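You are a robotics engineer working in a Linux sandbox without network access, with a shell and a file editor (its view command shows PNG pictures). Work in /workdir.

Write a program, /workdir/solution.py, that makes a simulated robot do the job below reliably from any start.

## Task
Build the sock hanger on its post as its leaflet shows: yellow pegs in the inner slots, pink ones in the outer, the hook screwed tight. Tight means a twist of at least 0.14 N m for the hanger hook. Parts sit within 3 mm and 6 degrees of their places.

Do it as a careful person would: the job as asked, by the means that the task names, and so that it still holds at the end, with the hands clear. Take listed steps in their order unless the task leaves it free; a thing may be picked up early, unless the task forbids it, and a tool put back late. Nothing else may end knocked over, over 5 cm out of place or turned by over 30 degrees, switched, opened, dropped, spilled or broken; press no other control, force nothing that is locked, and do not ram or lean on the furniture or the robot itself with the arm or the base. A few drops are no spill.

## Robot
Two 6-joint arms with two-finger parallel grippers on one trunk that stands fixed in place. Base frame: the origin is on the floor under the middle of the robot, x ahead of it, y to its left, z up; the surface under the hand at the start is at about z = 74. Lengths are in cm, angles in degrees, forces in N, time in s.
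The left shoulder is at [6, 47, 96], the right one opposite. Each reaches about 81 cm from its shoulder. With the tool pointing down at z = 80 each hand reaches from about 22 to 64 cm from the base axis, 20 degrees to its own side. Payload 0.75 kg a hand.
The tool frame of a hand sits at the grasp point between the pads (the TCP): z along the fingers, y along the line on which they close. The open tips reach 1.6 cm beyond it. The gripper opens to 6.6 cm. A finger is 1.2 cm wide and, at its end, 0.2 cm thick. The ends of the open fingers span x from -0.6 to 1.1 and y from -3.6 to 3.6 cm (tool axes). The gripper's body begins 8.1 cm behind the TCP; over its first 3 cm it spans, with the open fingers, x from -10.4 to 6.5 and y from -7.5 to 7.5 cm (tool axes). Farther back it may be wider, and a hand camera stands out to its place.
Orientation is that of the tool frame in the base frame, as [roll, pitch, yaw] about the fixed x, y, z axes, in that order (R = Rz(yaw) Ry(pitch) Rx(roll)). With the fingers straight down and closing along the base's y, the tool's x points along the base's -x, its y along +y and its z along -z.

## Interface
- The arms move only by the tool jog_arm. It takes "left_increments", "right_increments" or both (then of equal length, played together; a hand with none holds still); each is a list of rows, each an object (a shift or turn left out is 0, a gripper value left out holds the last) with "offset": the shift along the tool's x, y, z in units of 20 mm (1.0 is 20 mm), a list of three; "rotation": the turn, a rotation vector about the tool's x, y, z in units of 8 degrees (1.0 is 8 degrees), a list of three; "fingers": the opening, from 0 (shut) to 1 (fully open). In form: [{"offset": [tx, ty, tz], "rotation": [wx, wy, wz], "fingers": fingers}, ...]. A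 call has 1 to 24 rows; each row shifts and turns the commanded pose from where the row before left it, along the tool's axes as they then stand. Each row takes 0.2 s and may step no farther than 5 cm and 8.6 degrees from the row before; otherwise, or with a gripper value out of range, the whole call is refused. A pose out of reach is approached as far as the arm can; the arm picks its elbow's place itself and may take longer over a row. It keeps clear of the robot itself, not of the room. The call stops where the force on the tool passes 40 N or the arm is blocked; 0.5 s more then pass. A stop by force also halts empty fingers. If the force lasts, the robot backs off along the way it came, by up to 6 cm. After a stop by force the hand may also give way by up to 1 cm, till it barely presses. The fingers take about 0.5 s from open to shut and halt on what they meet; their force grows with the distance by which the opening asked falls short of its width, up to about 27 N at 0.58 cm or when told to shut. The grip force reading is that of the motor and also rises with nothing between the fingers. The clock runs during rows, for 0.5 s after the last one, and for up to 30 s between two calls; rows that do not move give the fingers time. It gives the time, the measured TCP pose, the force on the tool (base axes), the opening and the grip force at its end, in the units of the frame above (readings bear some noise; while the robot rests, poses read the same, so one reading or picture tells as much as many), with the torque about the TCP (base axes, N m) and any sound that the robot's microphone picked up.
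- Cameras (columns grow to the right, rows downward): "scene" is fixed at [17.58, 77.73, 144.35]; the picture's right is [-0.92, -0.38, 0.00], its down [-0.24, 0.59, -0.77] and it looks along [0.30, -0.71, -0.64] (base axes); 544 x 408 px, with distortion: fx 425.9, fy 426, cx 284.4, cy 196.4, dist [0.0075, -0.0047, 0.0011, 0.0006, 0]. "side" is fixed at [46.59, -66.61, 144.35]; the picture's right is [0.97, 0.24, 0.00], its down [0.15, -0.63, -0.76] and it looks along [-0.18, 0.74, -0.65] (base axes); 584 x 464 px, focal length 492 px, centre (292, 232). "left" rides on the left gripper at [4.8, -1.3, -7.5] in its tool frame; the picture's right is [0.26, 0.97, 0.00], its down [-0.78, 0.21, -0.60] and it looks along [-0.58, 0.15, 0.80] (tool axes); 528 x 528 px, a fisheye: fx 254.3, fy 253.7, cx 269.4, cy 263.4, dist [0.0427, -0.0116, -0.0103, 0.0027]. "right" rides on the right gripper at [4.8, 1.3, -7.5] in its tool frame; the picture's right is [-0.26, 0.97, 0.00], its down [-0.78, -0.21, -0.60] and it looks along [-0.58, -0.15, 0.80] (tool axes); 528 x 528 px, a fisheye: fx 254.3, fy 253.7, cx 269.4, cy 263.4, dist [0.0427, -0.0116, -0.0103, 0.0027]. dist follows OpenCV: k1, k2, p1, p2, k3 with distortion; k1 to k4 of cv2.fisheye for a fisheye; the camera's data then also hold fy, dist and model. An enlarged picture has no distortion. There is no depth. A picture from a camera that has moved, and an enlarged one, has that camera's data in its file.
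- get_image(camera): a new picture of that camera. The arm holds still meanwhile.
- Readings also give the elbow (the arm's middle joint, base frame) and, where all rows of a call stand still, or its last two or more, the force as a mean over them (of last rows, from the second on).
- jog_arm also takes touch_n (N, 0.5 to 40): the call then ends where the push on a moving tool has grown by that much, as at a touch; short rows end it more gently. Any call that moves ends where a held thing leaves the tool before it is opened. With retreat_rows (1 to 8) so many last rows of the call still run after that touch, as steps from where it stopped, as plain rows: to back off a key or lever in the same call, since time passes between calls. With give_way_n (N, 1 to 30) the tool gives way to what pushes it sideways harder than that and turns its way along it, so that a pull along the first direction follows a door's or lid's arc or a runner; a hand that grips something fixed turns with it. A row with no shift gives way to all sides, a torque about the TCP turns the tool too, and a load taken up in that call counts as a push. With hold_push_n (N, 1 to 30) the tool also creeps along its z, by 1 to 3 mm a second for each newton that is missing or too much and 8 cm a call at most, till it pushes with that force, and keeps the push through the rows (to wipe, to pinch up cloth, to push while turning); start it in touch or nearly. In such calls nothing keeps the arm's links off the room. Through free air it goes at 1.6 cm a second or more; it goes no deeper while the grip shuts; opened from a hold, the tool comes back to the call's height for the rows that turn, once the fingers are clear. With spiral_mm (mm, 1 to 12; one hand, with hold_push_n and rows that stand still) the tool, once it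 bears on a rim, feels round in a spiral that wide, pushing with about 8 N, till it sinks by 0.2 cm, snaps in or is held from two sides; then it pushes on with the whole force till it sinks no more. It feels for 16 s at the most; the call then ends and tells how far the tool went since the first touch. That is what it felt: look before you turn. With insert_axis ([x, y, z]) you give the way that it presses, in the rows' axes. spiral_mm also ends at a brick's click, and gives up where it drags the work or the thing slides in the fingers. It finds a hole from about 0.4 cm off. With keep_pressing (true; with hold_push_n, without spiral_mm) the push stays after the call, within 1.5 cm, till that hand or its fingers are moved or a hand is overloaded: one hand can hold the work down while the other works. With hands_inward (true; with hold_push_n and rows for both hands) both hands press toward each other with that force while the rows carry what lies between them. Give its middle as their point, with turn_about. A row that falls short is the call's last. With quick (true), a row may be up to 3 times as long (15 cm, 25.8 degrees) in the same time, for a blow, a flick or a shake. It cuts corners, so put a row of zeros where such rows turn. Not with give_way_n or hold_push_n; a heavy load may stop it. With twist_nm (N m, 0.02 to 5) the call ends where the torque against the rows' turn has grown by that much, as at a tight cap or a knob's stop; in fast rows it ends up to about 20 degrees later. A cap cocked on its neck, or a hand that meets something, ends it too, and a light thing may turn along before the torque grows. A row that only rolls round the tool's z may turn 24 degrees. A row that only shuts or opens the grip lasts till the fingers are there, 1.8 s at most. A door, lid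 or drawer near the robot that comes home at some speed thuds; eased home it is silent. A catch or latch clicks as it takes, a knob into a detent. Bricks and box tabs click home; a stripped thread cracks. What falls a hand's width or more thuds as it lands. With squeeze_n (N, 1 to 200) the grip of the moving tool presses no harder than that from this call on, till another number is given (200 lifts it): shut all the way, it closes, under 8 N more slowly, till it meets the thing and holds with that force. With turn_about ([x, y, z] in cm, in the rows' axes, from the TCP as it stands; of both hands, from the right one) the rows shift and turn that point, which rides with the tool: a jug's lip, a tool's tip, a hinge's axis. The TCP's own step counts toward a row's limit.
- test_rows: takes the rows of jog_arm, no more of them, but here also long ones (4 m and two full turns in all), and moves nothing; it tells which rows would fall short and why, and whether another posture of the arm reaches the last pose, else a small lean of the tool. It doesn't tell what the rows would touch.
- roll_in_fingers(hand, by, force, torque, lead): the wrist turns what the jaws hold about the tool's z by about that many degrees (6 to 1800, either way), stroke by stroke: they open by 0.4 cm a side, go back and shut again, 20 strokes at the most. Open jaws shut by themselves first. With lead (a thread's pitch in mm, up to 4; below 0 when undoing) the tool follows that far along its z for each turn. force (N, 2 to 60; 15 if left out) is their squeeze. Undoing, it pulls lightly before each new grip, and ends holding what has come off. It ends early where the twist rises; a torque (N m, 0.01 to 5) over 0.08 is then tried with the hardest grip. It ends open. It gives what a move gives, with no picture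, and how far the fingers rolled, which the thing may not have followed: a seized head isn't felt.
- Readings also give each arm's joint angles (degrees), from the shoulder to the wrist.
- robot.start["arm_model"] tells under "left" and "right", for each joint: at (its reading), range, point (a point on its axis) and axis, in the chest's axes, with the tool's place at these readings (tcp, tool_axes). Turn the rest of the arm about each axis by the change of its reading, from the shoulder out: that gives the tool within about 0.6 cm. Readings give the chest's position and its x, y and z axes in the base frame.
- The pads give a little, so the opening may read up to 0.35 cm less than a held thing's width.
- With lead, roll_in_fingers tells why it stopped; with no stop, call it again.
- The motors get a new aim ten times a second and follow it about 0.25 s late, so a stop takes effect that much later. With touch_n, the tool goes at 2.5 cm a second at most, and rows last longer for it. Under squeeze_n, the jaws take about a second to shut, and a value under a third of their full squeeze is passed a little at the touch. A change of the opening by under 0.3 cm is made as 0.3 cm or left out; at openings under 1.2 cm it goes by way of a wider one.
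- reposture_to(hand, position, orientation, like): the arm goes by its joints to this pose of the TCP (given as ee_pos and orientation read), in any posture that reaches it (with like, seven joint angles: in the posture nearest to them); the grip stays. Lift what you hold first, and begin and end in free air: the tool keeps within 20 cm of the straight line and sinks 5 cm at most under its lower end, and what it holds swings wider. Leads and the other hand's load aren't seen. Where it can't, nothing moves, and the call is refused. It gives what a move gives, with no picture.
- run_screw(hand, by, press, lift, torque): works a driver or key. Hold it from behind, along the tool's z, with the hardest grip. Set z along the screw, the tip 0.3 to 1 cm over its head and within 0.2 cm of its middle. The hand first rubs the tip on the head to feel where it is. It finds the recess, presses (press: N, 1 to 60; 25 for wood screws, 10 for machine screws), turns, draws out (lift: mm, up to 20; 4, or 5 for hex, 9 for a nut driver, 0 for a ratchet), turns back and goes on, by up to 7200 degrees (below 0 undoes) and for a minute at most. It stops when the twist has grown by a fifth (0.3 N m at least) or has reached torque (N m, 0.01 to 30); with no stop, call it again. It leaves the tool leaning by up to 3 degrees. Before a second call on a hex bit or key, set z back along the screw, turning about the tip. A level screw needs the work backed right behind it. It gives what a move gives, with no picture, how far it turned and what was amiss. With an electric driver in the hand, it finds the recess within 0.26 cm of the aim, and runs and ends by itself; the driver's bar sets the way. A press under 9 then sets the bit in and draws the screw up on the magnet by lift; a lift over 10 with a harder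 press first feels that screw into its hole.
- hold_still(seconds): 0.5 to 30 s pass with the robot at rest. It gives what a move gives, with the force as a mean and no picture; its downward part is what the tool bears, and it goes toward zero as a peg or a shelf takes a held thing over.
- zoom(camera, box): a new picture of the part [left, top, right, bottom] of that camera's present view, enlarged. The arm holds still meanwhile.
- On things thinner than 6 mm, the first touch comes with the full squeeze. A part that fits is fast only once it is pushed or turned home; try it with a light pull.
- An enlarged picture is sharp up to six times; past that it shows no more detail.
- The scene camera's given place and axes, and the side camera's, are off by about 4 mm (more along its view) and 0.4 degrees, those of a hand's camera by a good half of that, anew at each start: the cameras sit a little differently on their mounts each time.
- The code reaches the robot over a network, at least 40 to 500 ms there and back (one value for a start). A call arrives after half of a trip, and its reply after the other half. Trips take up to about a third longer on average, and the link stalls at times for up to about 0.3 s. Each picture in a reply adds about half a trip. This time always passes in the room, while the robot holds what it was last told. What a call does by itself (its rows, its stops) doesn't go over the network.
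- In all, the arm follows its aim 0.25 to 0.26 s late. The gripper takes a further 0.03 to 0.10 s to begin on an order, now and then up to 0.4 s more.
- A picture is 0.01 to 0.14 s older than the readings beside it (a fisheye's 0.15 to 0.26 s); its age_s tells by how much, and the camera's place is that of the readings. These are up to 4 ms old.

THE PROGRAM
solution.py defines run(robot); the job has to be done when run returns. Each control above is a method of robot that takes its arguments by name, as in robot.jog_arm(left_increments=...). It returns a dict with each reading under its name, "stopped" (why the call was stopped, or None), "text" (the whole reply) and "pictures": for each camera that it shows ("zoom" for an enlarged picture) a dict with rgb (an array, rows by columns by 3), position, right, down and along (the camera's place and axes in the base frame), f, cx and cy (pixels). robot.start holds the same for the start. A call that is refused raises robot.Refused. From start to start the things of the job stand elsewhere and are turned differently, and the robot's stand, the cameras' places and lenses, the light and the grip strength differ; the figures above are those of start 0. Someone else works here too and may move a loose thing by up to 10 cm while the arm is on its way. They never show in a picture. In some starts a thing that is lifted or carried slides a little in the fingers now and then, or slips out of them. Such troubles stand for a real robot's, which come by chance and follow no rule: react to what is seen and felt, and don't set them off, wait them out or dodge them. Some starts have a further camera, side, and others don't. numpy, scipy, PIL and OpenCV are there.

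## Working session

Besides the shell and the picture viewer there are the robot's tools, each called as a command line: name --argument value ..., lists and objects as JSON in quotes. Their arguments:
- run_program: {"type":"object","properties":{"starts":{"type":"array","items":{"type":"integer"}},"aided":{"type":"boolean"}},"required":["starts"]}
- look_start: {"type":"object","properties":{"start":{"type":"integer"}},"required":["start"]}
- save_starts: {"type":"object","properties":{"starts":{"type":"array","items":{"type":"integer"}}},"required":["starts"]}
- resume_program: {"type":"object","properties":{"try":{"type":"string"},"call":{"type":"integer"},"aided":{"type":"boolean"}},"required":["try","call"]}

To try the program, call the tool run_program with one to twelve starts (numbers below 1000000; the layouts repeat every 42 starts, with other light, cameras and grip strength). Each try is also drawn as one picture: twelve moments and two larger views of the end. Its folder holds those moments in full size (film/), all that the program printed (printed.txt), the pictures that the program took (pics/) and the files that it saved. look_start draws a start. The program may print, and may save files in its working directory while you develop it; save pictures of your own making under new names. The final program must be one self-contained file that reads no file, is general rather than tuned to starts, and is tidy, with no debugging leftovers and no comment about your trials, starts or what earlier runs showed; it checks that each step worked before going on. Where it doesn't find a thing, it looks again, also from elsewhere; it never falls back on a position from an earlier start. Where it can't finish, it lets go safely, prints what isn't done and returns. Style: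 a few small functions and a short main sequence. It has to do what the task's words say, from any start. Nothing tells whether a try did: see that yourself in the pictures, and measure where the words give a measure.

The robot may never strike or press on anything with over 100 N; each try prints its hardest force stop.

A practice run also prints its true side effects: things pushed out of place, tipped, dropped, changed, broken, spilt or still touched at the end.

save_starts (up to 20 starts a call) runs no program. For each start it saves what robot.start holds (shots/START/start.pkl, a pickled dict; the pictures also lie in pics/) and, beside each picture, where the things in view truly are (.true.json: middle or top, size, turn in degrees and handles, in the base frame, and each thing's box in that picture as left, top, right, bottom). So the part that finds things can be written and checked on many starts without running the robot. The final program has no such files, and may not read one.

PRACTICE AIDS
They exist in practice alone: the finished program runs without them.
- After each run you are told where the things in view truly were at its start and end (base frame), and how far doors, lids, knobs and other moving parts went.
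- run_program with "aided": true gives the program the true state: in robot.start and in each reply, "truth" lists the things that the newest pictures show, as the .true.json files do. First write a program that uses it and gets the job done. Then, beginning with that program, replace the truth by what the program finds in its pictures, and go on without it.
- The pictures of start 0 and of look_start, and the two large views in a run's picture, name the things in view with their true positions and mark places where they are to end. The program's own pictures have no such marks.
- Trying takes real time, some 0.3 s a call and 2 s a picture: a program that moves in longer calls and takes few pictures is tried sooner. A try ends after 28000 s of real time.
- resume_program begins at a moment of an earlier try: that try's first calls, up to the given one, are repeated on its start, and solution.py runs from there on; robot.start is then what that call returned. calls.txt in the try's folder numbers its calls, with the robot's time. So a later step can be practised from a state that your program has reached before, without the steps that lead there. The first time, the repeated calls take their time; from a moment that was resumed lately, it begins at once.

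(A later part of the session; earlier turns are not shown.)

```bash
cd /workdir && cat src/70_* src/75_* src/78_*
```

```text
# ---------------------------------------------------------------- finding and measuring things

SIGHT = unit(np.array([-0.3, 0, 1]))  # where a hand camera sees past its fingers, in tool axes
GOOD, SURE = 0.55, 0.66  # the least match of a fit that is believed, where the part was expected and where it wasn't
LYING, STANDING = (1.5, 10), ((1.5, 1.5, 0.2), (0.5, 0.5, 15))  # how far off a first guess may be
IN_FINGERS = (0.5, 0.15, 0.5), (1, 4, 1)  # and how far a held part may have slid, in tool axes
ASKEW = (0.5, 0.3, 0.5), (12, 6, 8)  # if it isn't held by flat faces


def ball(point, radius):
    return point + radius * np.vstack([np.eye(3), -np.eye(3)])


def viewpoints(scene, hand, point, distance):
    """Free postures in which a hand's camera sees a point from above, the best first."""
    outward = point - hand.shoulder
    heading = np.degrees(np.arctan2(outward[1], outward[0]))
    yaw, tilt, roll = box(range(-60, 61, 20), range(-10, 61, 10), range(-90, 91, 30)).T[..., None]
    poses = shift(point) @ turn((heading + yaw) * Z) @ turn((180 - tilt) * Y) @ turn(roll * Z)
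    poses = poses @ shift(-hand.mount[:3, 3] - distance * SIGHT)
    joints = hand.joints_for(poses)
    costs = strain(joints) + 6 * (1 + (poses[:, :3, :3] @ SIGHT)[:, 2]) + (abs(yaw + roll) + abs(yaw))[:, 0] / 200
    things = scene.things()
    return (joints[k] for k in np.argsort(costs) if costs[k] < 4 and scene.room(hand, joints[k], 3, things) >= 3)


def screen(scene, hand, view, but):
    """Tell a view what may hide the part that is looked for."""
    other = scene.other(hand)
    bodies = [(fingers(round(hand.opening, 1)), view.pose @ inv(hand.mount)), (RAIL, view.pose @ inv(hand.mount))]
    bodies += gripper(other.pose, other.opening)[:2]
    bodies += [(part.shape, part.pose) for part in [scene.hub] + scene.parts if part is not but]
    bodies += [(POST, scene.board), (RACKS, shift(-0.7 * Z) @ scene.board)]
    view.screens = [(solids, inv(view.pose) @ pose, 0.06 if solids is bodies[0][0] else 0.0) for solids, pose in bodies
                    if view.sees(apply(inv(view.pose) @ pose, solids.rim))]


def blobs(view, colour, height, area):
    """Where a colour shows on the level at this height, within area (x range, y range); the largest patches first."""
    x, y = np.meshgrid(*[np.arange(*span, 0.25) for span in area])
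    points = apply(inv(view.pose), np.dstack([x, y, np.full_like(x, height)]))
    pixels = view.project(points)
    shown = sample(view.mask(colour) * (1 - view.hidden()), pixels) * view.inside(pixels) * (points[..., 2] > 1)
    _, _, stats, middles = cv2.connectedComponentsWithStats((cv2.blur(shown, (3, 3)) > 0.5).astype(np.uint8))
    found = sorted(zip(stats[1:, 4] / 16, middles[1:]), key=lambda f: -f[0])
    return [(size, np.array([x[0, 0] + middle[0] / 4, y[0, 0] + middle[1] / 4, height])) for size, middle in found]


def best(fits):
    return max(fits, key=lambda found: found.match)


def search(view, shape, groups, reach, count=10, slack=LYING):
    """Fits, in the camera's frame, from the likeliest of each group of guesses in the base frame."""
    starts = sorted((match_outlines(view, shape, inv(view.pose) @ poses, reach) for poses in groups), key=lambda s: -s[0])
    return [best(fit(view, shape, pose, slack, span) for span in (12, 32)) for _, pose in starts[:count]]


def polish(scene, view, shape, found, slack, rounds):
    """Try again from poses that would look much the same."""
    for _ in range(rounds if found.share else 0):
        step = scene.random.multivariate_normal(np.zeros(6), inv(found.info)) * scene.random.uniform(0.5, 2)
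        found = best([found, fit(view, shape, nudge(found.pose, shape.middle, step), slack, 12)])
    return found


def see_hub(hand, view, guess, reach):
    view.screens = [(fingers(round(hand.opening, 1)), inv(hand.mount), 0.3)]
    return best(search(view, HUB, [[guess @ turn(yaw * Z)] for yaw in (0, -18, 18, -36, 36)], reach))


def find_hub(scene):
    for hand, y in itertools.product(scene.hands, (0, 15, -15)):
        scene.travel(hand, next(viewpoints(scene, hand, np.array([45, y, 84.5]), 30)))
        for size, middle in blobs(hand.look(), 'teal', 84.0, ((25, 68), (-35, 35)))[:3]:
            view = hand.look(ball(middle, 7))
            found = see_hub(hand, view, shift(middle) @ turn(-45 * Z), 3)
            pose = view.pose @ found.pose
            if found.match > GOOD and angle(pose[:3, 2], Z) < 12 and abs(pose[2, 3] - 84.5) < 4:
                scene.hub.pose = level(pose)
                return
        scene.park(hand)
    raise Trouble('the hub is not to be seen')


def level(pose):
    """The hub's pose set upright, with the socket on its x axis pointing ahead and to the right."""
    return shift(pose[:3, 3]) @ turn((np.degrees(np.arctan2(pose[1, 0], pose[0, 0])) % 90 - 90) * Z)


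def hub_sightings(scene, hand):
    """Look at the hub from unlike postures, and at the fingers: they show where the camera sits on the hand."""
    postures = np.array(list(itertools.islice(viewpoints(scene, hand, scene.hub.pose[:3, 3], 21), 120)))
    chosen = [postures[0]]
    while len(chosen) < 6:
        apart = norm((postures[:, None] - chosen) * [1, 1, 1, 1, 1, 0.4], axis=2).min(1)
        chosen.append(postures[apart.argmax()])
    sightings, mounts, open_fingers = [], [], fingers(round(hand.opening, 1))
    for joints in chosen[:1] + sorted(chosen[1:], key=lambda joints: joints[5]):
        scene.travel(hand, joints)
        tips = apply(hand.pose, box([-1.2, 1.8], [-4.6, 4.6], [1.6]))
        view = hand.look(np.vstack([tips, ball(scene.hub.pose[:3, 3], 6.5)]))
        mounts += [fit(view, open_fingers, inv(hand.given_mount) @ shift(off), (0.4, 0.1), 24)
                   for off in scene.random.normal(0, 0.2, (6, 3))]
        found = see_hub(hand, view, scene.hub.pose, 4)
        if found.match > GOOD and found.share > 0.6 and gap(view.pose @ found.pose, scene.hub.pose)[1] < 20:
            sightings.append((view.reading, found.pose))
    if len(sightings) < 3 or best(mounts).match < GOOD:
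        raise Trouble(f"the {hand.name} camera doesn't make out the hub or its fingers")
    hand.mount = shift(inv(best(mounts).pose)[:3, 3] - hand.given_mount[:3, 3]) @ hand.given_mount
    scene.park(hand)
    return sightings


def calibrate(scene):
    """Find the joint offsets with which both hands see the hub in one place."""
    sightings = [hub_sightings(scene, hand) for hand in scene.hands]

    def hub_at(values):
        return shift(values[12:15]) @ scene.hub.pose @ turn(values[15] * Z)

    def misses(values):
        found = [values[:12] / np.tile([0.8, 0.8, 1.0, 3, 3, 3], 2)]
        for hand, seen, offsets in zip(scene.hands, sightings, values[:12].reshape(2, 6)):
            for reading, pose in seen:
                miss = inv(hub_at(values)) @ hand.pose_at(reading + offsets) @ hand.mount @ pose
                found += [miss[:3, 3] / 0.15, rotvec(miss) / 0.6]
        return np.concatenate(found)

    values = least_squares(misses, np.zeros(16), loss='soft_l1').x
    scene.hub.pose = hub_at(values)
    for hand, offsets in zip(scene.hands, values[:12].reshape(2, 6)):
        hand.target, hand.offsets = hand.target + offsets - hand.offsets, offsets
        hand.update(hand.reply)


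def stands(shape, pose):
    return shape is not ARM and angle(pose[:3, 2], Z) < 25


def locate(scene, hand, view, part, reach, least=GOOD):
    """Where a view shows a part that is expected within reach of its known pose; None if it doesn't."""
    screen(scene, hand, view, part)
    shape, guess, slack, axes, pivot = part.shape, inv(view.pose) @ part.pose, (0.5, part.play), np.eye(3), part.shape.middle
    turns = np.vstack([0 * Z, scene.random.normal(0, 6, (24, 3))])
    if part is hand.held:
        guess, slack, axes = inv(hand.grasp.pose @ hand.mount), hand.grasp.slack, hand.grasp.pose[:3, :3]
        pivot = apply(hand.grasp.pose, TIP)
        turns = np.vstack([np.linspace(-48, 48, 25)[:, None] * axis for axis in (axes[:, 1], axes[:, 2], part.pose[2, :3])])
    elif stands(shape, part.pose) and part.pose[2, 3] < scene.board[2, 3] - 1:
        shape = HEADS.get(shape, shape)
    fits = [fit(view, shape, guess, slack, span, axes) for span in (6, 12, 24)]
    for span in (8, 12, 24) * 4:
        step = np.concatenate([axes @ scene.random.normal(0, 0.6 * np.array(s), 3) for s in slack])
        start = nudge(best(fits).pose if span == 8 else guess, pivot, step)
        fits.append(fit(view, shape, guess, slack, span, axes, start))
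    if best(fits).match < least + 0.05 and not part.seated:
        guesses = np.array([nudge(view.pose @ guess, pivot, np.r_[0, 0, 0, t]) for t in turns])
        fits += search(view, shape, guesses[:, None], reach, 6, LYING if shape is part.shape else STANDING)
    found = best(fits)
    return view.pose @ found.pose if found.match > least and found.share > 0.15 else None


def upside_down(view, pose):
    """Whether a view shows that an arm's tenon is on the other side than this pose has it."""
    def tenon(found):
        scan = EdgeScan(view, TENON, found.pose, 5)
        return (scan.hits(found.pose) - 0.42).sum() if scan.share else 0

    def evidence(guess):
        fits = [fit(view, ARM, nudge(guess, 0.5 * Z, np.r_[0, 0, 0, roll * X]), span=span)
                for roll in range(-18, 19, 6) for span in (8, 16)]
        return max(tenon(found) for found in fits if found.match > best(fits).match - 0.05)

    return evidence(inv(view.pose) @ pose @ FLIP) > evidence(inv(view.pose) @ pose) + 12


def around(part, reach):
    return np.vstack([ball(corner, reach) for corner in apply(part.pose, box(*zip(part.shape.low, part.shape.high)))])
# ---------------------------------------------------------------- looking for loose parts

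NEEDED = {ARM: 4, HOOK: 1, **dict.fromkeys(PEGS.values(), 4)}
AREA = np.array([[-19, 19], [-55, 55]])  # where parts may lie, in the board's frame
SPOTS = box((-8, 8), (-42, -27, -10, 10, 27, 42), [BOARD_TOP])  # where to look, in the board's frame


def swept(yaws, tilt, roll):
    return turn(np.array(yaws)[:, None] * Z) @ turn(tilt * Y) @ turn(roll)


def lying_turns(shape):
    """The ways a part may lie, in groups."""
    if shape is ARM:
        return [swept(np.arange(first, first + 180, 7.5), tilt, roll * X)
                for first in (0, 180) for tilt in (-8, 8) for roll in range(0, 360, 90)]
    if shape is HOOK:
        return [swept(range(0, 360, 12), tilt, roll * Z) for roll in range(0, 360, 30) for tilt in (89, 103)]
    return [swept(range(0, 360, 12), tilt, roll * Z) for tilt, roll in ((93, 0), (93, 90), (180, 0))]


def along(eye, spot, height):
    """The point at this height on the line from an eye through a spot."""
    return eye + (spot - eye) * (height - eye[2]) / (spot[2] - eye[2])


def identify(scene, view, shape, spot):
    """The pose of the part that a view shows at a patch of its colour, if it is one."""
    def fits(shown, groups, floor, count, slack):
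        heights = [scene.board[2, 3] + floor - apply(turns[0], shown.extent - shown.middle)[:, 2].min() for turns in groups]
        groups = [shift(along(view.pose[:3, 3], spot, height)) @ turns @ shift(-shown.middle)
                  for turns, height in zip(groups, heights)]
        return [polish(scene, view, shown, found, slack, int(100 * max(0, found.match - 0.5)))
                for found in search(view, shown, groups, 4, count, slack)]

    def rests(found):
        corners = apply(inv(scene.board) @ view.pose @ found.pose, shape.extent)
        return -1.6 < GROUND.distance(corners).min() < 3.0 and corners[:, 0].mean() > AREA[0][0]

    found = [f for f in fits(shape, lying_turns(shape), BOARD_TOP, 8, LYING) if not stands(shape, view.pose @ f.pose)]
    if shape is not ARM:
        found += fits(HEADS.get(shape, shape), [swept([yaw], 0, 0 * Z) for yaw in range(0, 360, 24)],
                      BOARD_TOP if shape is HOOK else RACK_TOP, 3, STANDING)
    found = [f for f in found if f.match > SURE and f.share > (0.8 if shape is ARM else 0.25) and rests(f)]
    if found:
        pose = view.pose @ max(found, key=lambda f: f.match ** 2 * match_outlines(view, shape, [f.pose], 0)[0]).pose
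        return pose @ FLIP if shape is ARM and upside_down(view, pose) else pose


def new_part(scene, shape, pose):
    """A part set on what bears it: an arm on a face, a peg that stands in a rack, a hook that stands on its disc."""
    part = Part(shape, pose)
    roll = (np.degrees(np.arctan2(pose[2, 1], pose[2, 2])) + 45) % 90 - 45
    if shape is ARM and abs(roll) < 20:
        part.pose, part.play = nudge(pose, 0.5 * Z, np.r_[0, 0, 0, -roll * X]), np.array([1.5, 4, 4])
    if stands(shape, pose):
        part.pose, part.play = frame(pose[:3, 3], pose[:3, 1], Z), 1.0
        if shape is not HOOK:
            part.pose[2, 3] = scene.board[2, 3] + RACK_TOP
    sunk = GROUND.distance(apply(inv(scene.board) @ part.pose, shape.extent)).min()
    part.pose = shift(max(-sunk, 0) * Z) @ part.pose
    return part


def missing(scene):
    return [shape for shape, count in NEEDED.items() if sum(part.shape is shape for part in scene.parts) < count]


def look_around(scene, hand):
    """Note the missing parts that a hand's camera shows from where it is."""
    view = hand.look()
    eye = view.pose[:3, 3]
    screen(scene, hand, view, None)
    for shape in missing(scene):
        patches = blobs(view, shape.colour, scene.board[2, 3] + BOARD_TOP + 1.2, AREA + scene.board[:2, 3:])
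        for size, spot in patches[:8]:
            known = any(part.shape.cut(apply(inv(part.pose), np.array([eye + 1.1 * (spot - eye)])),
                                       apply(inv(part.pose), eye), 0.4) for part in scene.parts if part.shape is shape)
            if size > 0.4 * shape.size and norm((spot - eye)[:2]) < 27 and not known and shape in missing(scene):
                close = hand.look(ball(spot, shape.size + 3.5))
                screen(scene, hand, close, None)
                pose = identify(scene, close, shape, spot)
                if pose is not None and all(norm(apply(pose, shape.middle) - apply(part.pose, shape.middle)) > 0.9
                                            for part in scene.parts if part.shape is shape):
                    scene.parts.append(new_part(scene, shape, pose))


def survey(scene):
    """Look over the board, first where there are hints, till no part is missing."""
    near, scene.hints = scene.hints or [scene.board[:3, 3] + BOARD_TOP * Z], []
    spots = apply(scene.board, SPOTS + scene.random.normal(0, [2, 2, 0], SPOTS.shape))
    for spot in [*near, *spots[np.argsort(norm(spots - near[0], axis=1))]]:
        if not missing(scene):
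            break
        hand = min(scene.hands, key=lambda hand: norm(hand.shoulder - spot))
        joints = next(viewpoints(scene, hand, spot, 30), None)
        if joints is not None:
            scene.park(scene.other(hand))
            hand.set_fingers(1.0)
            scene.travel(hand, joints)
            look_around(scene, hand)
# ---------------------------------------------------------------- fitting a held part into its hole


class Mate:
    """How a part goes in: how deep, how deep the hand takes it, how far it dips and tilts to find the hole,
    and the corners that may lead, each with the way to its walls."""

    def __init__(self, depth, carry, dip, tilt, entries):
        self.depth, self.carry, self.dip, self.tilt, self.entries = depth, carry, dip, np.array([*tilt, 0]), entries


MATES = {ARM: Mate(2.0, 2.0, 1.0, (13, 9), [([2.1, 0, -2] + way * [0.8, 0.5, 0], way) for way in box((-1, 1), (-1, 1), [0])]),
         HOOK: Mate(1.4, 0.9, 0.6, (-14, -14), [(0.45 * way, -way) for way in (X, -X, Y, -Y)]),
         **dict.fromkeys(PEGS.values(), Mate(5.8, 2.4, 0.8, (13, 0), [(0.5 * way - 5.8 * Z, way) for way in (Y, -Y)]))}


def check_grip(scene, hand):
    """See how the held part sits in the fingers. Gives whether it was made out."""
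    view = hand.look(around(hand.held, 1))
    pose = locate(scene, hand, view, hand.held, 1.5)
    if pose is not None:
        hand.grasp.pose, hand.grasp.seen = inv(pose) @ view.pose @ inv(hand.mount), True
        hand.update(hand.reply)
    return pose is not None


class Fitting:
    """A part's way to its seat on a target. Its lowest corner leads; toward points to the walls that it is drawn to."""

    def __init__(self, scene, hand, target, seat, cost, mate, entry):
        self.scene, self.hand, self.target, self.seat, self.goal = scene, hand, target, seat, target.pose @ seat
        self.mate, (self.corner, self.toward), self.cost = mate, entry, cost + scene.random.uniform(0, 0.2)
        home = self.pose(0, 0, -mate.carry)
        self.stations = [(home, 0.3, True, 0.2), (self.pose(1, 0, -0.5), 0, False, 0.5),
                         (self.pose(1, 0, 2), 1.5, False, 1.0), (home, BACK, True, 0.5)]

    def pose(self, lean, aside, height):
        """The part's pose with the corner so far past its walls and so high over the rim."""
        tilt = turn(lean * np.cross(Z, self.toward) * self.mate.tilt)
        return self.goal @ shift(self.corner + aside * self.toward + (self.mate.depth + height) * Z) @ tilt @ shift(-self.corner)

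    def tool(self, lean, aside, height):
        return self.pose(lean, aside, height) @ self.hand.grasp.pose

    def waiting(self):
        return self.tool(1, 0, 2) @ shift(-1.5 * Z)

    def see_target(self):
        view = self.hand.look(around(self.target, 1))
        pose = locate(self.scene, self.hand, view, self.target, 1.0)
        if pose is not None:
            self.goal = pose @ self.seat
            self.scene.shift_seated(self.target, pose)

    def look(self):
        """Gives how far the corner is past its walls, and its height over the rim."""
        check_grip(self.scene, self.hand)
        self.see_target()
        off = apply(inv(self.goal) @ self.hand.held.pose, self.corner) - self.corner
        return (off * self.toward)[self.toward != 0], off[2] - self.mate.depth

    def enter(self):
        """Dip the corner into the hole, draw it to the walls and set the part upright. Gives whether it is in."""
        hand, dip = self.hand, self.mate.dip
        for _ in range(4):
            hand.line_to(self.tool(1, -0.35, 0.7), 0.7)
            hand.settle(0.15, 1)
            if abs(self.look()[0] + 0.35).max() < 0.22:
                break
        hand.line_to(self.tool(1, -0.35, -dip), 0.3, still=0)
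        aside = np.full(3, 0.3)
        for _ in range(3):
            hand.line_to(self.tool(1, aside, -dip), 0.2)
            past, height = self.look()
            if past.max() > 0.2 and height > -0.15:
                return False
            if past.min() > -0.13:
                break
            aside[self.toward != 0] = np.where(past < -0.13, aside[self.toward != 0] + 0.25, 0.25)
        hand.line_to(self.tool(0, 0.15, -dip - 0.7), 0.12)
        return self.look()[1] < -0.5

    def push(self):
        """Take the part in as far as the hand has to."""
        carry, whole = self.mate.carry, self.mate.carry == self.mate.depth
        for beyond in (0.6, 1.2, 1.8) if whole else (0, 0.4, 0.8):
            self.hand.line_to(self.tool(0, 0, -carry - beyond), 0.4)
            if self.look()[1] < (0.2 if whole else 0.6) - carry:
                break

    def inspect(self, part):
        """How high the part that was let go stands over its seat; None if it isn't to be seen there."""
        scene, hand = self.scene, self.hand
        others = itertools.islice(viewpoints(scene, hand, apply(self.goal, self.corner * [1, 1, 0]), 20), 0, 40, 20)
        for joints in itertools.chain([None], others):
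            if joints is not None:
                scene.travel(hand, joints)
            self.see_target()
            view = hand.look(around(part, 1.5))
            screen(scene, hand, view, part)
            goal = inv(view.pose) @ self.goal
            found = best(fit(view, part.shape, goal @ shift(height * Z), ((0.2, 0.2, 0.5), 3), span)
                         for height in np.arange(0, self.mate.depth - 0.5, 0.3) for span in (8, 16, 24))
            if found.match > GOOD:
                return (apply(inv(goal) @ found.pose, self.corner) - self.corner)[2]
```

```bash
cd /workdir && cat src/80_* src/85_*
```

```text
# ---------------------------------------------------------------- choosing grasps and hands

SPARES = (1.6, 0), (0.9, 2)  # how much wider than a part the fingers come to it, with the risk of that
BACK = 5.0  # and from how far
APART = 0.7  # the least room between the two grippers
HANDOVER = 3.0  # the cost of passing a part to the other hand
MEETINGS = (shift(box((-11, -3), range(-20, 21, 10), (8, 14, 20)))[:, None]
            @ turn(Rotation.random(500, random_state=0).as_rotvec(degrees=True))).reshape(-1, 4, 4)


class Grasp:
    """The tool's pose in a part's frame and the opening to come with.

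    risk: how poorly it holds; awkward: how ill it suits fitting the part; slack: how far the part may shift."""
    seen = False

    def __init__(self, pose, lean, width, opening, risk, awkward, slack):
        self.pose, self.lean, self.width, self.opening = pose, lean, width, opening
        self.risk, self.awkward, self.slack = risk, awkward, slack

    def bodies(self, back=0.0):
        return gripper(self.pose @ shift(-back * Z), self.opening)

    def keeps_off(self, other):
        """Whether this grasp can be made and undone while the other holds."""
        holding = gripper(other.pose, other.width)
        return clearance(gripper(self.pose, self.width) + self.bodies() + self.bodies(2.5), holding, APART) >= APART


def pinches(step, middle, closing, up, half, width, risk, awkward=NEVER, slack=IN_FINGERS):
    """Grasps about a middle, coming down against up; deep ones, and ones whose tips stay within half below it."""
    for lean, side, (spare, tight) in itertools.product(np.arange(-90, 91, step), (1, -1), SPARES):
        sin, cos = np.sin(np.radians(lean)), np.cos(np.radians(lean))
        along = sin * np.cross(up, closing) - cos * up
        deep = 0.9 - 0.5 * abs(sin)
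        shallow = max((half - 0.2 - 0.5 * abs(sin)) / max(cos, 0.01), -0.1)
        for depth in [deep, shallow] if shallow < deep - 0.2 else [min(deep, shallow)]:
            pose = frame(middle + depth * along, side * closing, along) @ shift(-TIP)
            yield Grasp(pose, lean, width, width + spare, risk + tight + deep - depth, awkward + (lean / 60) ** 2, slack)


def arm_faces():
    """Across the bar, on its flats, on the tenon; and, for arms that lie far off, rolled or turned askew."""
    for side in (1, -1):
        for x, awkward in ((2.6, 0), (3.4, 1)):
            yield x * X + 0.5 * Z, Y, side * Z, 0.5, 2.2, 0, awkward if side > 0 else NEVER
        for x, risk in ((5.4, 0), (10.5, 0), (13.2, 0.3), (14.3, 1)):
            yield x * X + 0.5 * Z, Y, side * Z, 0.5, 2.2, risk
            yield x * X + 0.5 * Z, Z, side * Y, 1.1, 1.0, risk
        yield 2.1 * X - 1.2 * Z, X, unit(side * Y - Z), 0.8, 1.6, 1.5
        for x, (skew, half, width) in itertools.product((2.1, 4, 10.5, 14.3), ((22, 0.9, 2.3), (45, 0.9, 2.3), (68, 0.5, 1.4))):
            for skewed in turn(skew * np.array([X, -X])):
                yield x * X + 0.5 * Z, apply(skewed, Y), apply(skewed, side * Z), half, width, 7, NEVER, ASKEW
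        for x, (skew, extra) in itertools.product((3.4, 13.2), ((25, 1.2), (-25, 1.2), (40, 2.4), (-40, 2.4))):
            for closing, up, half, width in ((Y, side * Z, 0.5, 2.2), (Z, side * Y, 1.1, 1.0)):
                yield x * X + 0.5 * Z, apply(turn(skew * up), closing), up, half, width + extra, 6 + extra, NEVER, ASKEW


def hook_faces():
    """On the ring, the nut, the stem and the disc's rim."""
    yield 9.7 * Z, Y, Z, 1.2, 0.76, 0, 0
    for out in ring(1, 0, 12):
        yield 2.2 * out + 0.3 * Z, Z, out, 1.1, 0.6, 0.5
        if out[1] >= 0 > -out[0] - 0.9:
            yield 1.7 * Z, out, Z, 1.0, 2.7, 0, 0.5
            yield 4.0 * Z, out, Z, 1.1, 0.76, 1.5, NEVER, ASKEW


def peg_faces():
    """On the head and on the body."""
    for closing, head, body in ((Y, 1.4, 1.0), (X, 2.2, 1.5)):
        yield 0.6 * Z, closing, Z, 0.45, head, 0, 0
        yield -2.35 * Z, closing, Z, 0.7, body, 0, 1
        yield -4.3 * Z, closing, Z, 0.7, body, 0.2


@functools.cache
def grasps(shape):
    found = [grasp for face in {ARM: arm_faces, HOOK: hook_faces}.get(shape, peg_faces)()
             for grasp in pinches(7.5 if shape in PEGS.values() else 15, *face)
             if clearance(grasp.bodies() + grasp.bodies(2.5), [(shape, np.eye(4))], 0.15) >= 0.15]
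    for grasp in found:
        slant = angle(apply(grasp.pose, CAMERA) - shape.low[2] * Z, Z)
        grasp.awkward += 3 * soft(slant, 60, 85) + (shape is not ARM) * 4 * soft(slant, 18, 5)
    return found


class Lifting:
    """A part's way from where it lies. stations: (its pose, how far back the tool is, fingers open, least room)."""
    cost = 0

    def __init__(self, part):
        self.height = 7.5 if part.shape in PEGS.values() and part.pose[2, 2] > 0.9 else 4.0
        self.stations = [(part.pose, 0.3, False, 0.2), (part.pose, 0.3, True, 0.2), (part.pose, 1.5, True, 0.35),
                         (part.pose, BACK, True, 0.5)]
        self.stations += [(shift(height * Z) @ part.pose, 0, False, 0.35) for height in np.arange(self.height, 1, -2)]


def easiest(scene, hand, part, choice, ways):
    """(cost, way) for each grasp of a choice that can go one of the ways; far worse ones than the best are left out."""
    tools = np.array([grasp.pose @ shift(-0.5 * Z * (grasp is hand.grasp)) for grasp in choice])
    joints = hand.joints_for(np.array([[pose @ tools @ shift(-back * Z) for pose, back, *_ in way.stations] for way in ways]))
    costs = strain(joints).max(1) + np.where(np.ptp(joints, axis=1).max(-1) > 60, NEVER, 0) + [[way.cost] for way in ways]
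    costs += [grasp.risk if isinstance(ways[0], Lifting) else grasp.awkward for grasp in choice]
    things, found, limit = scene.things([part]), {}, NEVER
    for k, n in zip(*np.unravel_index(np.argsort(costs, None), costs.shape)):
        cost, grasp = costs[k, n], choice[n]
        if cost >= limit:
            break
        for posture, (*_, wide, least) in zip(joints[k, :, n], ways[k].stations):
            if cost < NEVER and grasp not in found:
                room = clearance(hand.bodies(posture, grasp.opening if wide else grasp.width), things, 2 * least + 0.2)
                cost += NEVER if room < least else soft(room, 2 * least + 0.2, least)
        if cost < NEVER and grasp not in found:
            found[grasp], limit = (cost, ways[k]), min(limit, cost + 2 * HANDOVER)
    return found


def meeting(scene, part, given, taken):
    """The giver's joint angles where a part can pass from one (hand, grasp) to another; None if there are none."""
    (giver, first), (taker, second) = given, taken
    if not (first.keeps_off(second) and second.keeps_off(first)):
        return None
    poses = scene.board @ MEETINGS @ shift(-part.shape.middle)
    for hand, grasp in (given, taken):
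        poses = poses[strain(hand.joints_for(poses @ grasp.pose)) < 1]
    if not len(poses):
        return None
    joints = np.array([[hand.joints_for(poses @ grasp.pose @ shift(-back * Z)) for back in (0, BACK)]
                       for hand, grasp in (given, taken)])
    costs = (strain(joints).sum((0, 1)) + np.ptp(joints, axis=1).max((0, 2)) / 40 + poses[:, 2, 3] / 20
             + (abs(joints[..., 3]) / 200 + abs(joints[..., 5]) / 400).sum((0, 1)) / 2)
    things = scene.things([part])
    for k in np.argsort(costs)[:40]:
        (gives, gone), (takes, coming) = [[hand.bodies(posture, grasp.opening) for posture in postures]
                                          for (hand, grasp), postures in zip((given, taken), joints[:, :, k])]
        if (costs[k] < NEVER and clearance(gives[3:], takes[3:], 3) >= 3
                and clearance([(part.shape, poses[k])] + gives + gone + takes + coming, things, 3) >= 3):
            return joints[0, 0, k]


def plan(scene, parts, places):
    """The cheapest chain of (hand, grasp) that takes one of these parts to one of the places: (part, chain, fitting).

    Near arms come first, since seated ones would cover them."""
    shape, starts, ends = parts[0].shape, [], {}
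    for hand in scene.hands:
        choice = grasps(shape) + [hand.grasp] * (hand.held in parts)
        ways = [Fitting(scene, hand, *place, MATES[shape], entry) for place in places for entry in MATES[shape].entries]
        fitted = easiest(scene, hand, parts[0], [grasp for grasp in choice if grasp.awkward < NEVER], ways)
        ends.update({(hand, grasp): end for grasp, end in fitted.items()})
        for part in parts:
            far = (shape is ARM) * norm(apply(part.pose, shape.middle) - scene.hub.pose[:3, 3])
            picks = {hand.grasp: (0, None)} if hand.held is part else {} if scene.other(hand).held is part else easiest(
                scene, hand, part, choice, [Lifting(part)])
            starts += [(cost + far, part, [(hand, grasp)]) for grasp, (cost, _) in picks.items()]
    relays = [(hand, grasp) for hand in scene.hands for grasp in grasps(shape) if grasp.risk < 0.5 and grasp.lean % 45 == 0]
    holds = [*ends, *(relays[k] for k in scene.random.permutation(len(relays))[:200])]
    least = {hand: min((cost for cost, way in ends.values() if way.hand is hand), default=NEVER) for hand in scene.hands}
    queue, reached, order = [], set(), itertools.count()

    def offer(cost, part, chain):
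        hand = chain[-1][0]
        passing = HANDOVER + min(least[scene.other(hand)], HANDOVER + least[hand])
        for rest, way in ((passing, None), ends.get(chain[-1], (NEVER, None))):
            if rest < NEVER:
                heapq.heappush(queue, (cost + rest, next(order), cost, part, chain, way))

    for start in starts:
        offer(*start)
    while queue:
        *_, cost, part, chain, way = heapq.heappop(queue)
        if (way or chain[-1] not in reached) and (len(chain) == 1 or meeting(scene, part, *chain[-2:]) is not None):
            if way:
                return part, chain, way
            reached.add(chain[-1])
            for hand, grasp in holds:
                if hand is not chain[-1][0] and (hand, grasp) not in reached and grasp is not hand.grasp:
                    offer(cost + HANDOVER + grasp.risk, part, chain + [(hand, grasp)])
# ---------------------------------------------------------------- taking, passing, placing and screwing

EMPTY = 0.35  # fingers that shut closer than this hold nothing
FORK = 3.0  # the opening with which the fingers turn the hook by its ring
TIGHT = 0.4  # N m as the wrist reads it, which leaves room for its friction
FREE_SPOTS = box(range(-11, 13, 4), range(-36, 37, 4), [BOARD_TOP])  # to put a part down, in the board's frame


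def sight(scene, hand, part, reach, least):
    """Look at a part that is about to be taken. Gives whether it was made out."""
    giver, view, expected = scene.other(hand), hand.look(around(part, reach)), part.pose
    pose = locate(scene, hand, view, part, reach, least)
    if pose is None:
        return False
    part.pose = pose
    if part.shape is ARM and upside_down(view, pose):
        part.pose = pose @ FLIP
        if giver.held:
            giver.grasp.pose, giver.grasp.awkward = FLIP @ giver.grasp.pose, NEVER
    if gap(part.pose, expected)[1] > 20 or norm(apply(part.pose - expected, part.shape.middle)) > 2:
        raise Trouble(f'the {NAMES[part.shape]} lies otherwise than was thought')
    return True


def take(scene, hand, part, grasp):
    """Shut the fingers on a part that lies somewhere or is in the other hand."""
    grasp.risk += 1.5
    hand.set_fingers(grasp.opening)
    scene.travel(hand, hand.joints_for(part.pose @ grasp.pose @ shift(-BACK * Z)))
    if not sight(scene, hand, part, 1.5, GOOD if scene.other(hand).held else SURE):
        scene.forget(part)
        raise Trouble(f"the {NAMES[part.shape]} isn't where it was")
    for back in (1.5, 0):
        if clearance(gripper(part.pose @ grasp.pose, grasp.opening)[1:], scene.things([part]), 0.1) <= 0:
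            raise Trouble(f'there is no room to take the {NAMES[part.shape]} this way')
        hand.line_to(part.pose @ grasp.pose @ shift(-back * Z))
        hand.settle(0.2)
        if hand.miss() > 0.9:
            hand.line_to(hand.pose @ shift(-BACK * Z))
            raise Trouble(f'the {hand.name} hand meets something')
        if back:
            sight(scene, hand, part, 0.6, GOOD)
    hand.set_fingers(0)
    hand.held, hand.grasp = part, copy.copy(grasp)
    if hand.opening < EMPTY or grasp.slack is not ASKEW and abs(hand.opening + 0.1 - grasp.width) > 0.55:
        release(hand)
        scene.forget(part)
        raise Trouble(f'the fingers missed the {NAMES[part.shape]}')
    if hand.opening > grasp.width - 0.05:
        hand.grasp.slack = ASKEW
    grasp.risk, part.play = grasp.risk - 1.5, Part.play


def release(hand):
    hand.follow([hand.joints], still=0)
    hand.set_fingers(hand.grasp.opening)
    hand.held = None
    hand.line_to(hand.pose @ shift(-BACK * Z))


def pick_up(scene, part, hand, grasp):
    scene.park(scene.other(hand))
    height = Lifting(part).height
    take(scene, hand, part, grasp)
    hand.line_to(shift(height * Z) @ hand.pose_at(hand.target))
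    check_grip(scene, hand)


def hand_over(scene, part, given, taken):
    (giver, _), (taker, grasp) = given, taken
    scene.park(taker)
    scene.travel(giver, meeting(scene, part, given, taken))
    check_grip(scene, giver)
    take(scene, taker, part, grasp)
    release(giver)
    scene.park(giver)
    taker.update(giver.reply)
    check_grip(scene, taker)


def resting_tool(scene, hand, turned):
    """The tool's pose, turned like this but for its heading, with the held part on a free spot; None if there is none."""
    part = hand.held
    corners = np.vstack([apply(turned @ inv(hand.grasp.pose), part.shape.extent), apply(turned, ball(TIP, 1.0))])
    spots = apply(scene.board, FREE_SPOTS[norm(FREE_SPOTS[:, :2], axis=1) > 20])
    tools = (shift(spots)[:, None] @ turn(np.arange(0, 360, 20)[:, None] * Z)
             @ shift(-np.r_[corners[:, :2].mean(0), corners[:, 2].min()]) @ turned).reshape(-1, 4, 4)
    costs = sum(strain(hand.joints_for(shift(height * Z) @ tools @ shift(-back * Z))) for height, back in ((3, 0), (0, BACK)))
    costs += norm(tools[:, :2, 3] - hand.pose[:2, 3], axis=1) / 20
    things = scene.things()
    return next((tools[k] for k in np.argsort(costs) if costs[k] < NEVER
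                 and scene.room(hand, hand.joints_for(tools[k]), 3, things[1:]) >= 3
                 and clearance(gripper(tools[k], hand.grasp.opening) + gripper(tools[k] @ shift(-BACK * Z), hand.grasp.opening),
                               things, 0.5) >= 0.5), None)


def put_down(scene, hand):
    """Set the held part on a free spot of the board; the hook on its disc, if that can be."""
    part = hand.held
    turns = [hand.grasp.pose] * (part.shape is HOOK) + [turn(tilt * Y) for tilt in (180, 150)]
    tool = next((tool for turned in turns if (tool := resting_tool(scene, hand, turned)) is not None), None)
    if tool is None:
        raise Trouble(f'there is no room to put the {NAMES[part.shape]} down')
    scene.park(scene.other(hand))
    scene.travel(hand, hand.joints_for(shift(3 * Z) @ tool))
    hand.line_to(shift(-0.5 * Z) @ tool, 0.5, touch_n=25)
    release(hand)
    scene.forget(part)


def insert(scene, fitting):
    hand, part, target = fitting.hand, fitting.hand.held, fitting.target
    scene.park(scene.other(hand))
    scene.travel(hand, hand.joints_for(fitting.waiting()))
    check_grip(scene, hand)
    if not hand.grasp.seen:
        raise Trouble(f"the {NAMES[part.shape]} isn't made out in the fingers")
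    fitting.see_target()
    if not any(fitting.enter() for _ in range(3)):
        hand.grasp.awkward += 2
        hand.line_to(fitting.waiting())
        raise Trouble(f"the {NAMES[part.shape]} doesn't go in")
    fitting.push()
    release(hand)
    part.pose, part.seated, part.play = target.pose @ fitting.seat, True, 2.5
    height = fitting.inspect(part)
    if height is None:
        scene.forget(part)
        raise Trouble(f"the {NAMES[part.shape]} didn't stay in its place")
    if height > 1.0:
        part.pose, part.seated = part.pose @ shift(height * Z), False
        raise Trouble(f'the {NAMES[part.shape]} stands too high')


def fork(hand, hook, tilt, roll, back=0.0):
    """The tool's poses astride the hook's ring, leaning away from the shoulder."""
    middle = apply(hook.pose, RING * Z)
    outward = middle - hand.shoulder
    return (shift(middle) @ turn(np.degrees(np.arctan2(outward[1], outward[0])) * Z) @ turn((180 - tilt) * Y)
            @ turn(np.multiply.outer(roll, Z)) @ shift((1.1 - back) * Z - TIP))


def stroke(scene, hand, hook, tilt):
    """Turn the hook by up to half a turn, with the fingers as a fork. Gives whether it is tight."""
    def roll_to(roll, limit):
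        rolls = np.linspace(hand.target[5], roll, 2 + int(abs(roll - hand.target[5]) / 8))[1:]
        return hand.follow(hand.joints_for(fork(hand, hook, tilt, rolls)), twist_nm=limit)

    view = hand.look(around(hook, 1))
    for yaw in (0, 30, -30, 60, -60, 90, -90, 120, -120, 150, -150, 180):
        guess, hook.pose = hook.pose, hook.pose @ turn(yaw * Z)
        pose = locate(scene, hand, view, hook, 1.0, SURE)
        hook.pose = guess if pose is None else frame(pose[:3, 3], pose[:3, 1], Z)
        if pose is not None:
            break
    else:
        raise Trouble("the hook isn't to be seen on the hub")
    across = inv(fork(hand, hook, tilt, 0))[:3, :3] @ hook.pose[:3, 1]
    first = (np.degrees(np.arctan2(-across[0], across[1])) + 165) % 180 - 165
    hand.follow([hand.joints_for(fork(hand, hook, tilt, first, 5.5))])
    hand.settle(0.15)
    hand.line_to(fork(hand, hook, tilt, first))
    hand.set_fingers(FORK)
    tight = False
    if roll_to(min(first + 225, 145), 0.15):
        for roll in hand.joints[5] + np.arange(3, 25, 3):
            roll_to(roll, 1.0)
            if tight := -hand.pose[:3, 2] @ hand.reply[hand.name + '_moment'] > TIGHT:
                break
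    last = hand.joints[5] - 35
    while roll_to(last, 1.0):
        pass
    hand.set_fingers(FORK + 1.5)
    hand.line_to(fork(hand, hook, tilt, last, 5.5))
    hook.pose = hook.pose @ turn((first - last) * Z)
    return tight


def screw(scene, hook):
    def cost(choice):
        return strain(choice[0].joints_for(fork(choice[0], hook, choice[1], 0))) + choice[1] / 12

    hand, tilt = min(itertools.product(scene.hands, range(0, 45, 2)), key=cost)
    scene.park(scene.other(hand))
    hand.set_fingers(FORK + 1.5)
    scene.travel(hand, hand.joints_for(fork(hand, hook, tilt, 0, 5.5)))
    hook.play = np.array([2.0, 2.0, 20.0])
    if not any(stroke(scene, hand, hook, tilt) for _ in range(16)):
        raise Trouble("the hook doesn't get tight")
```

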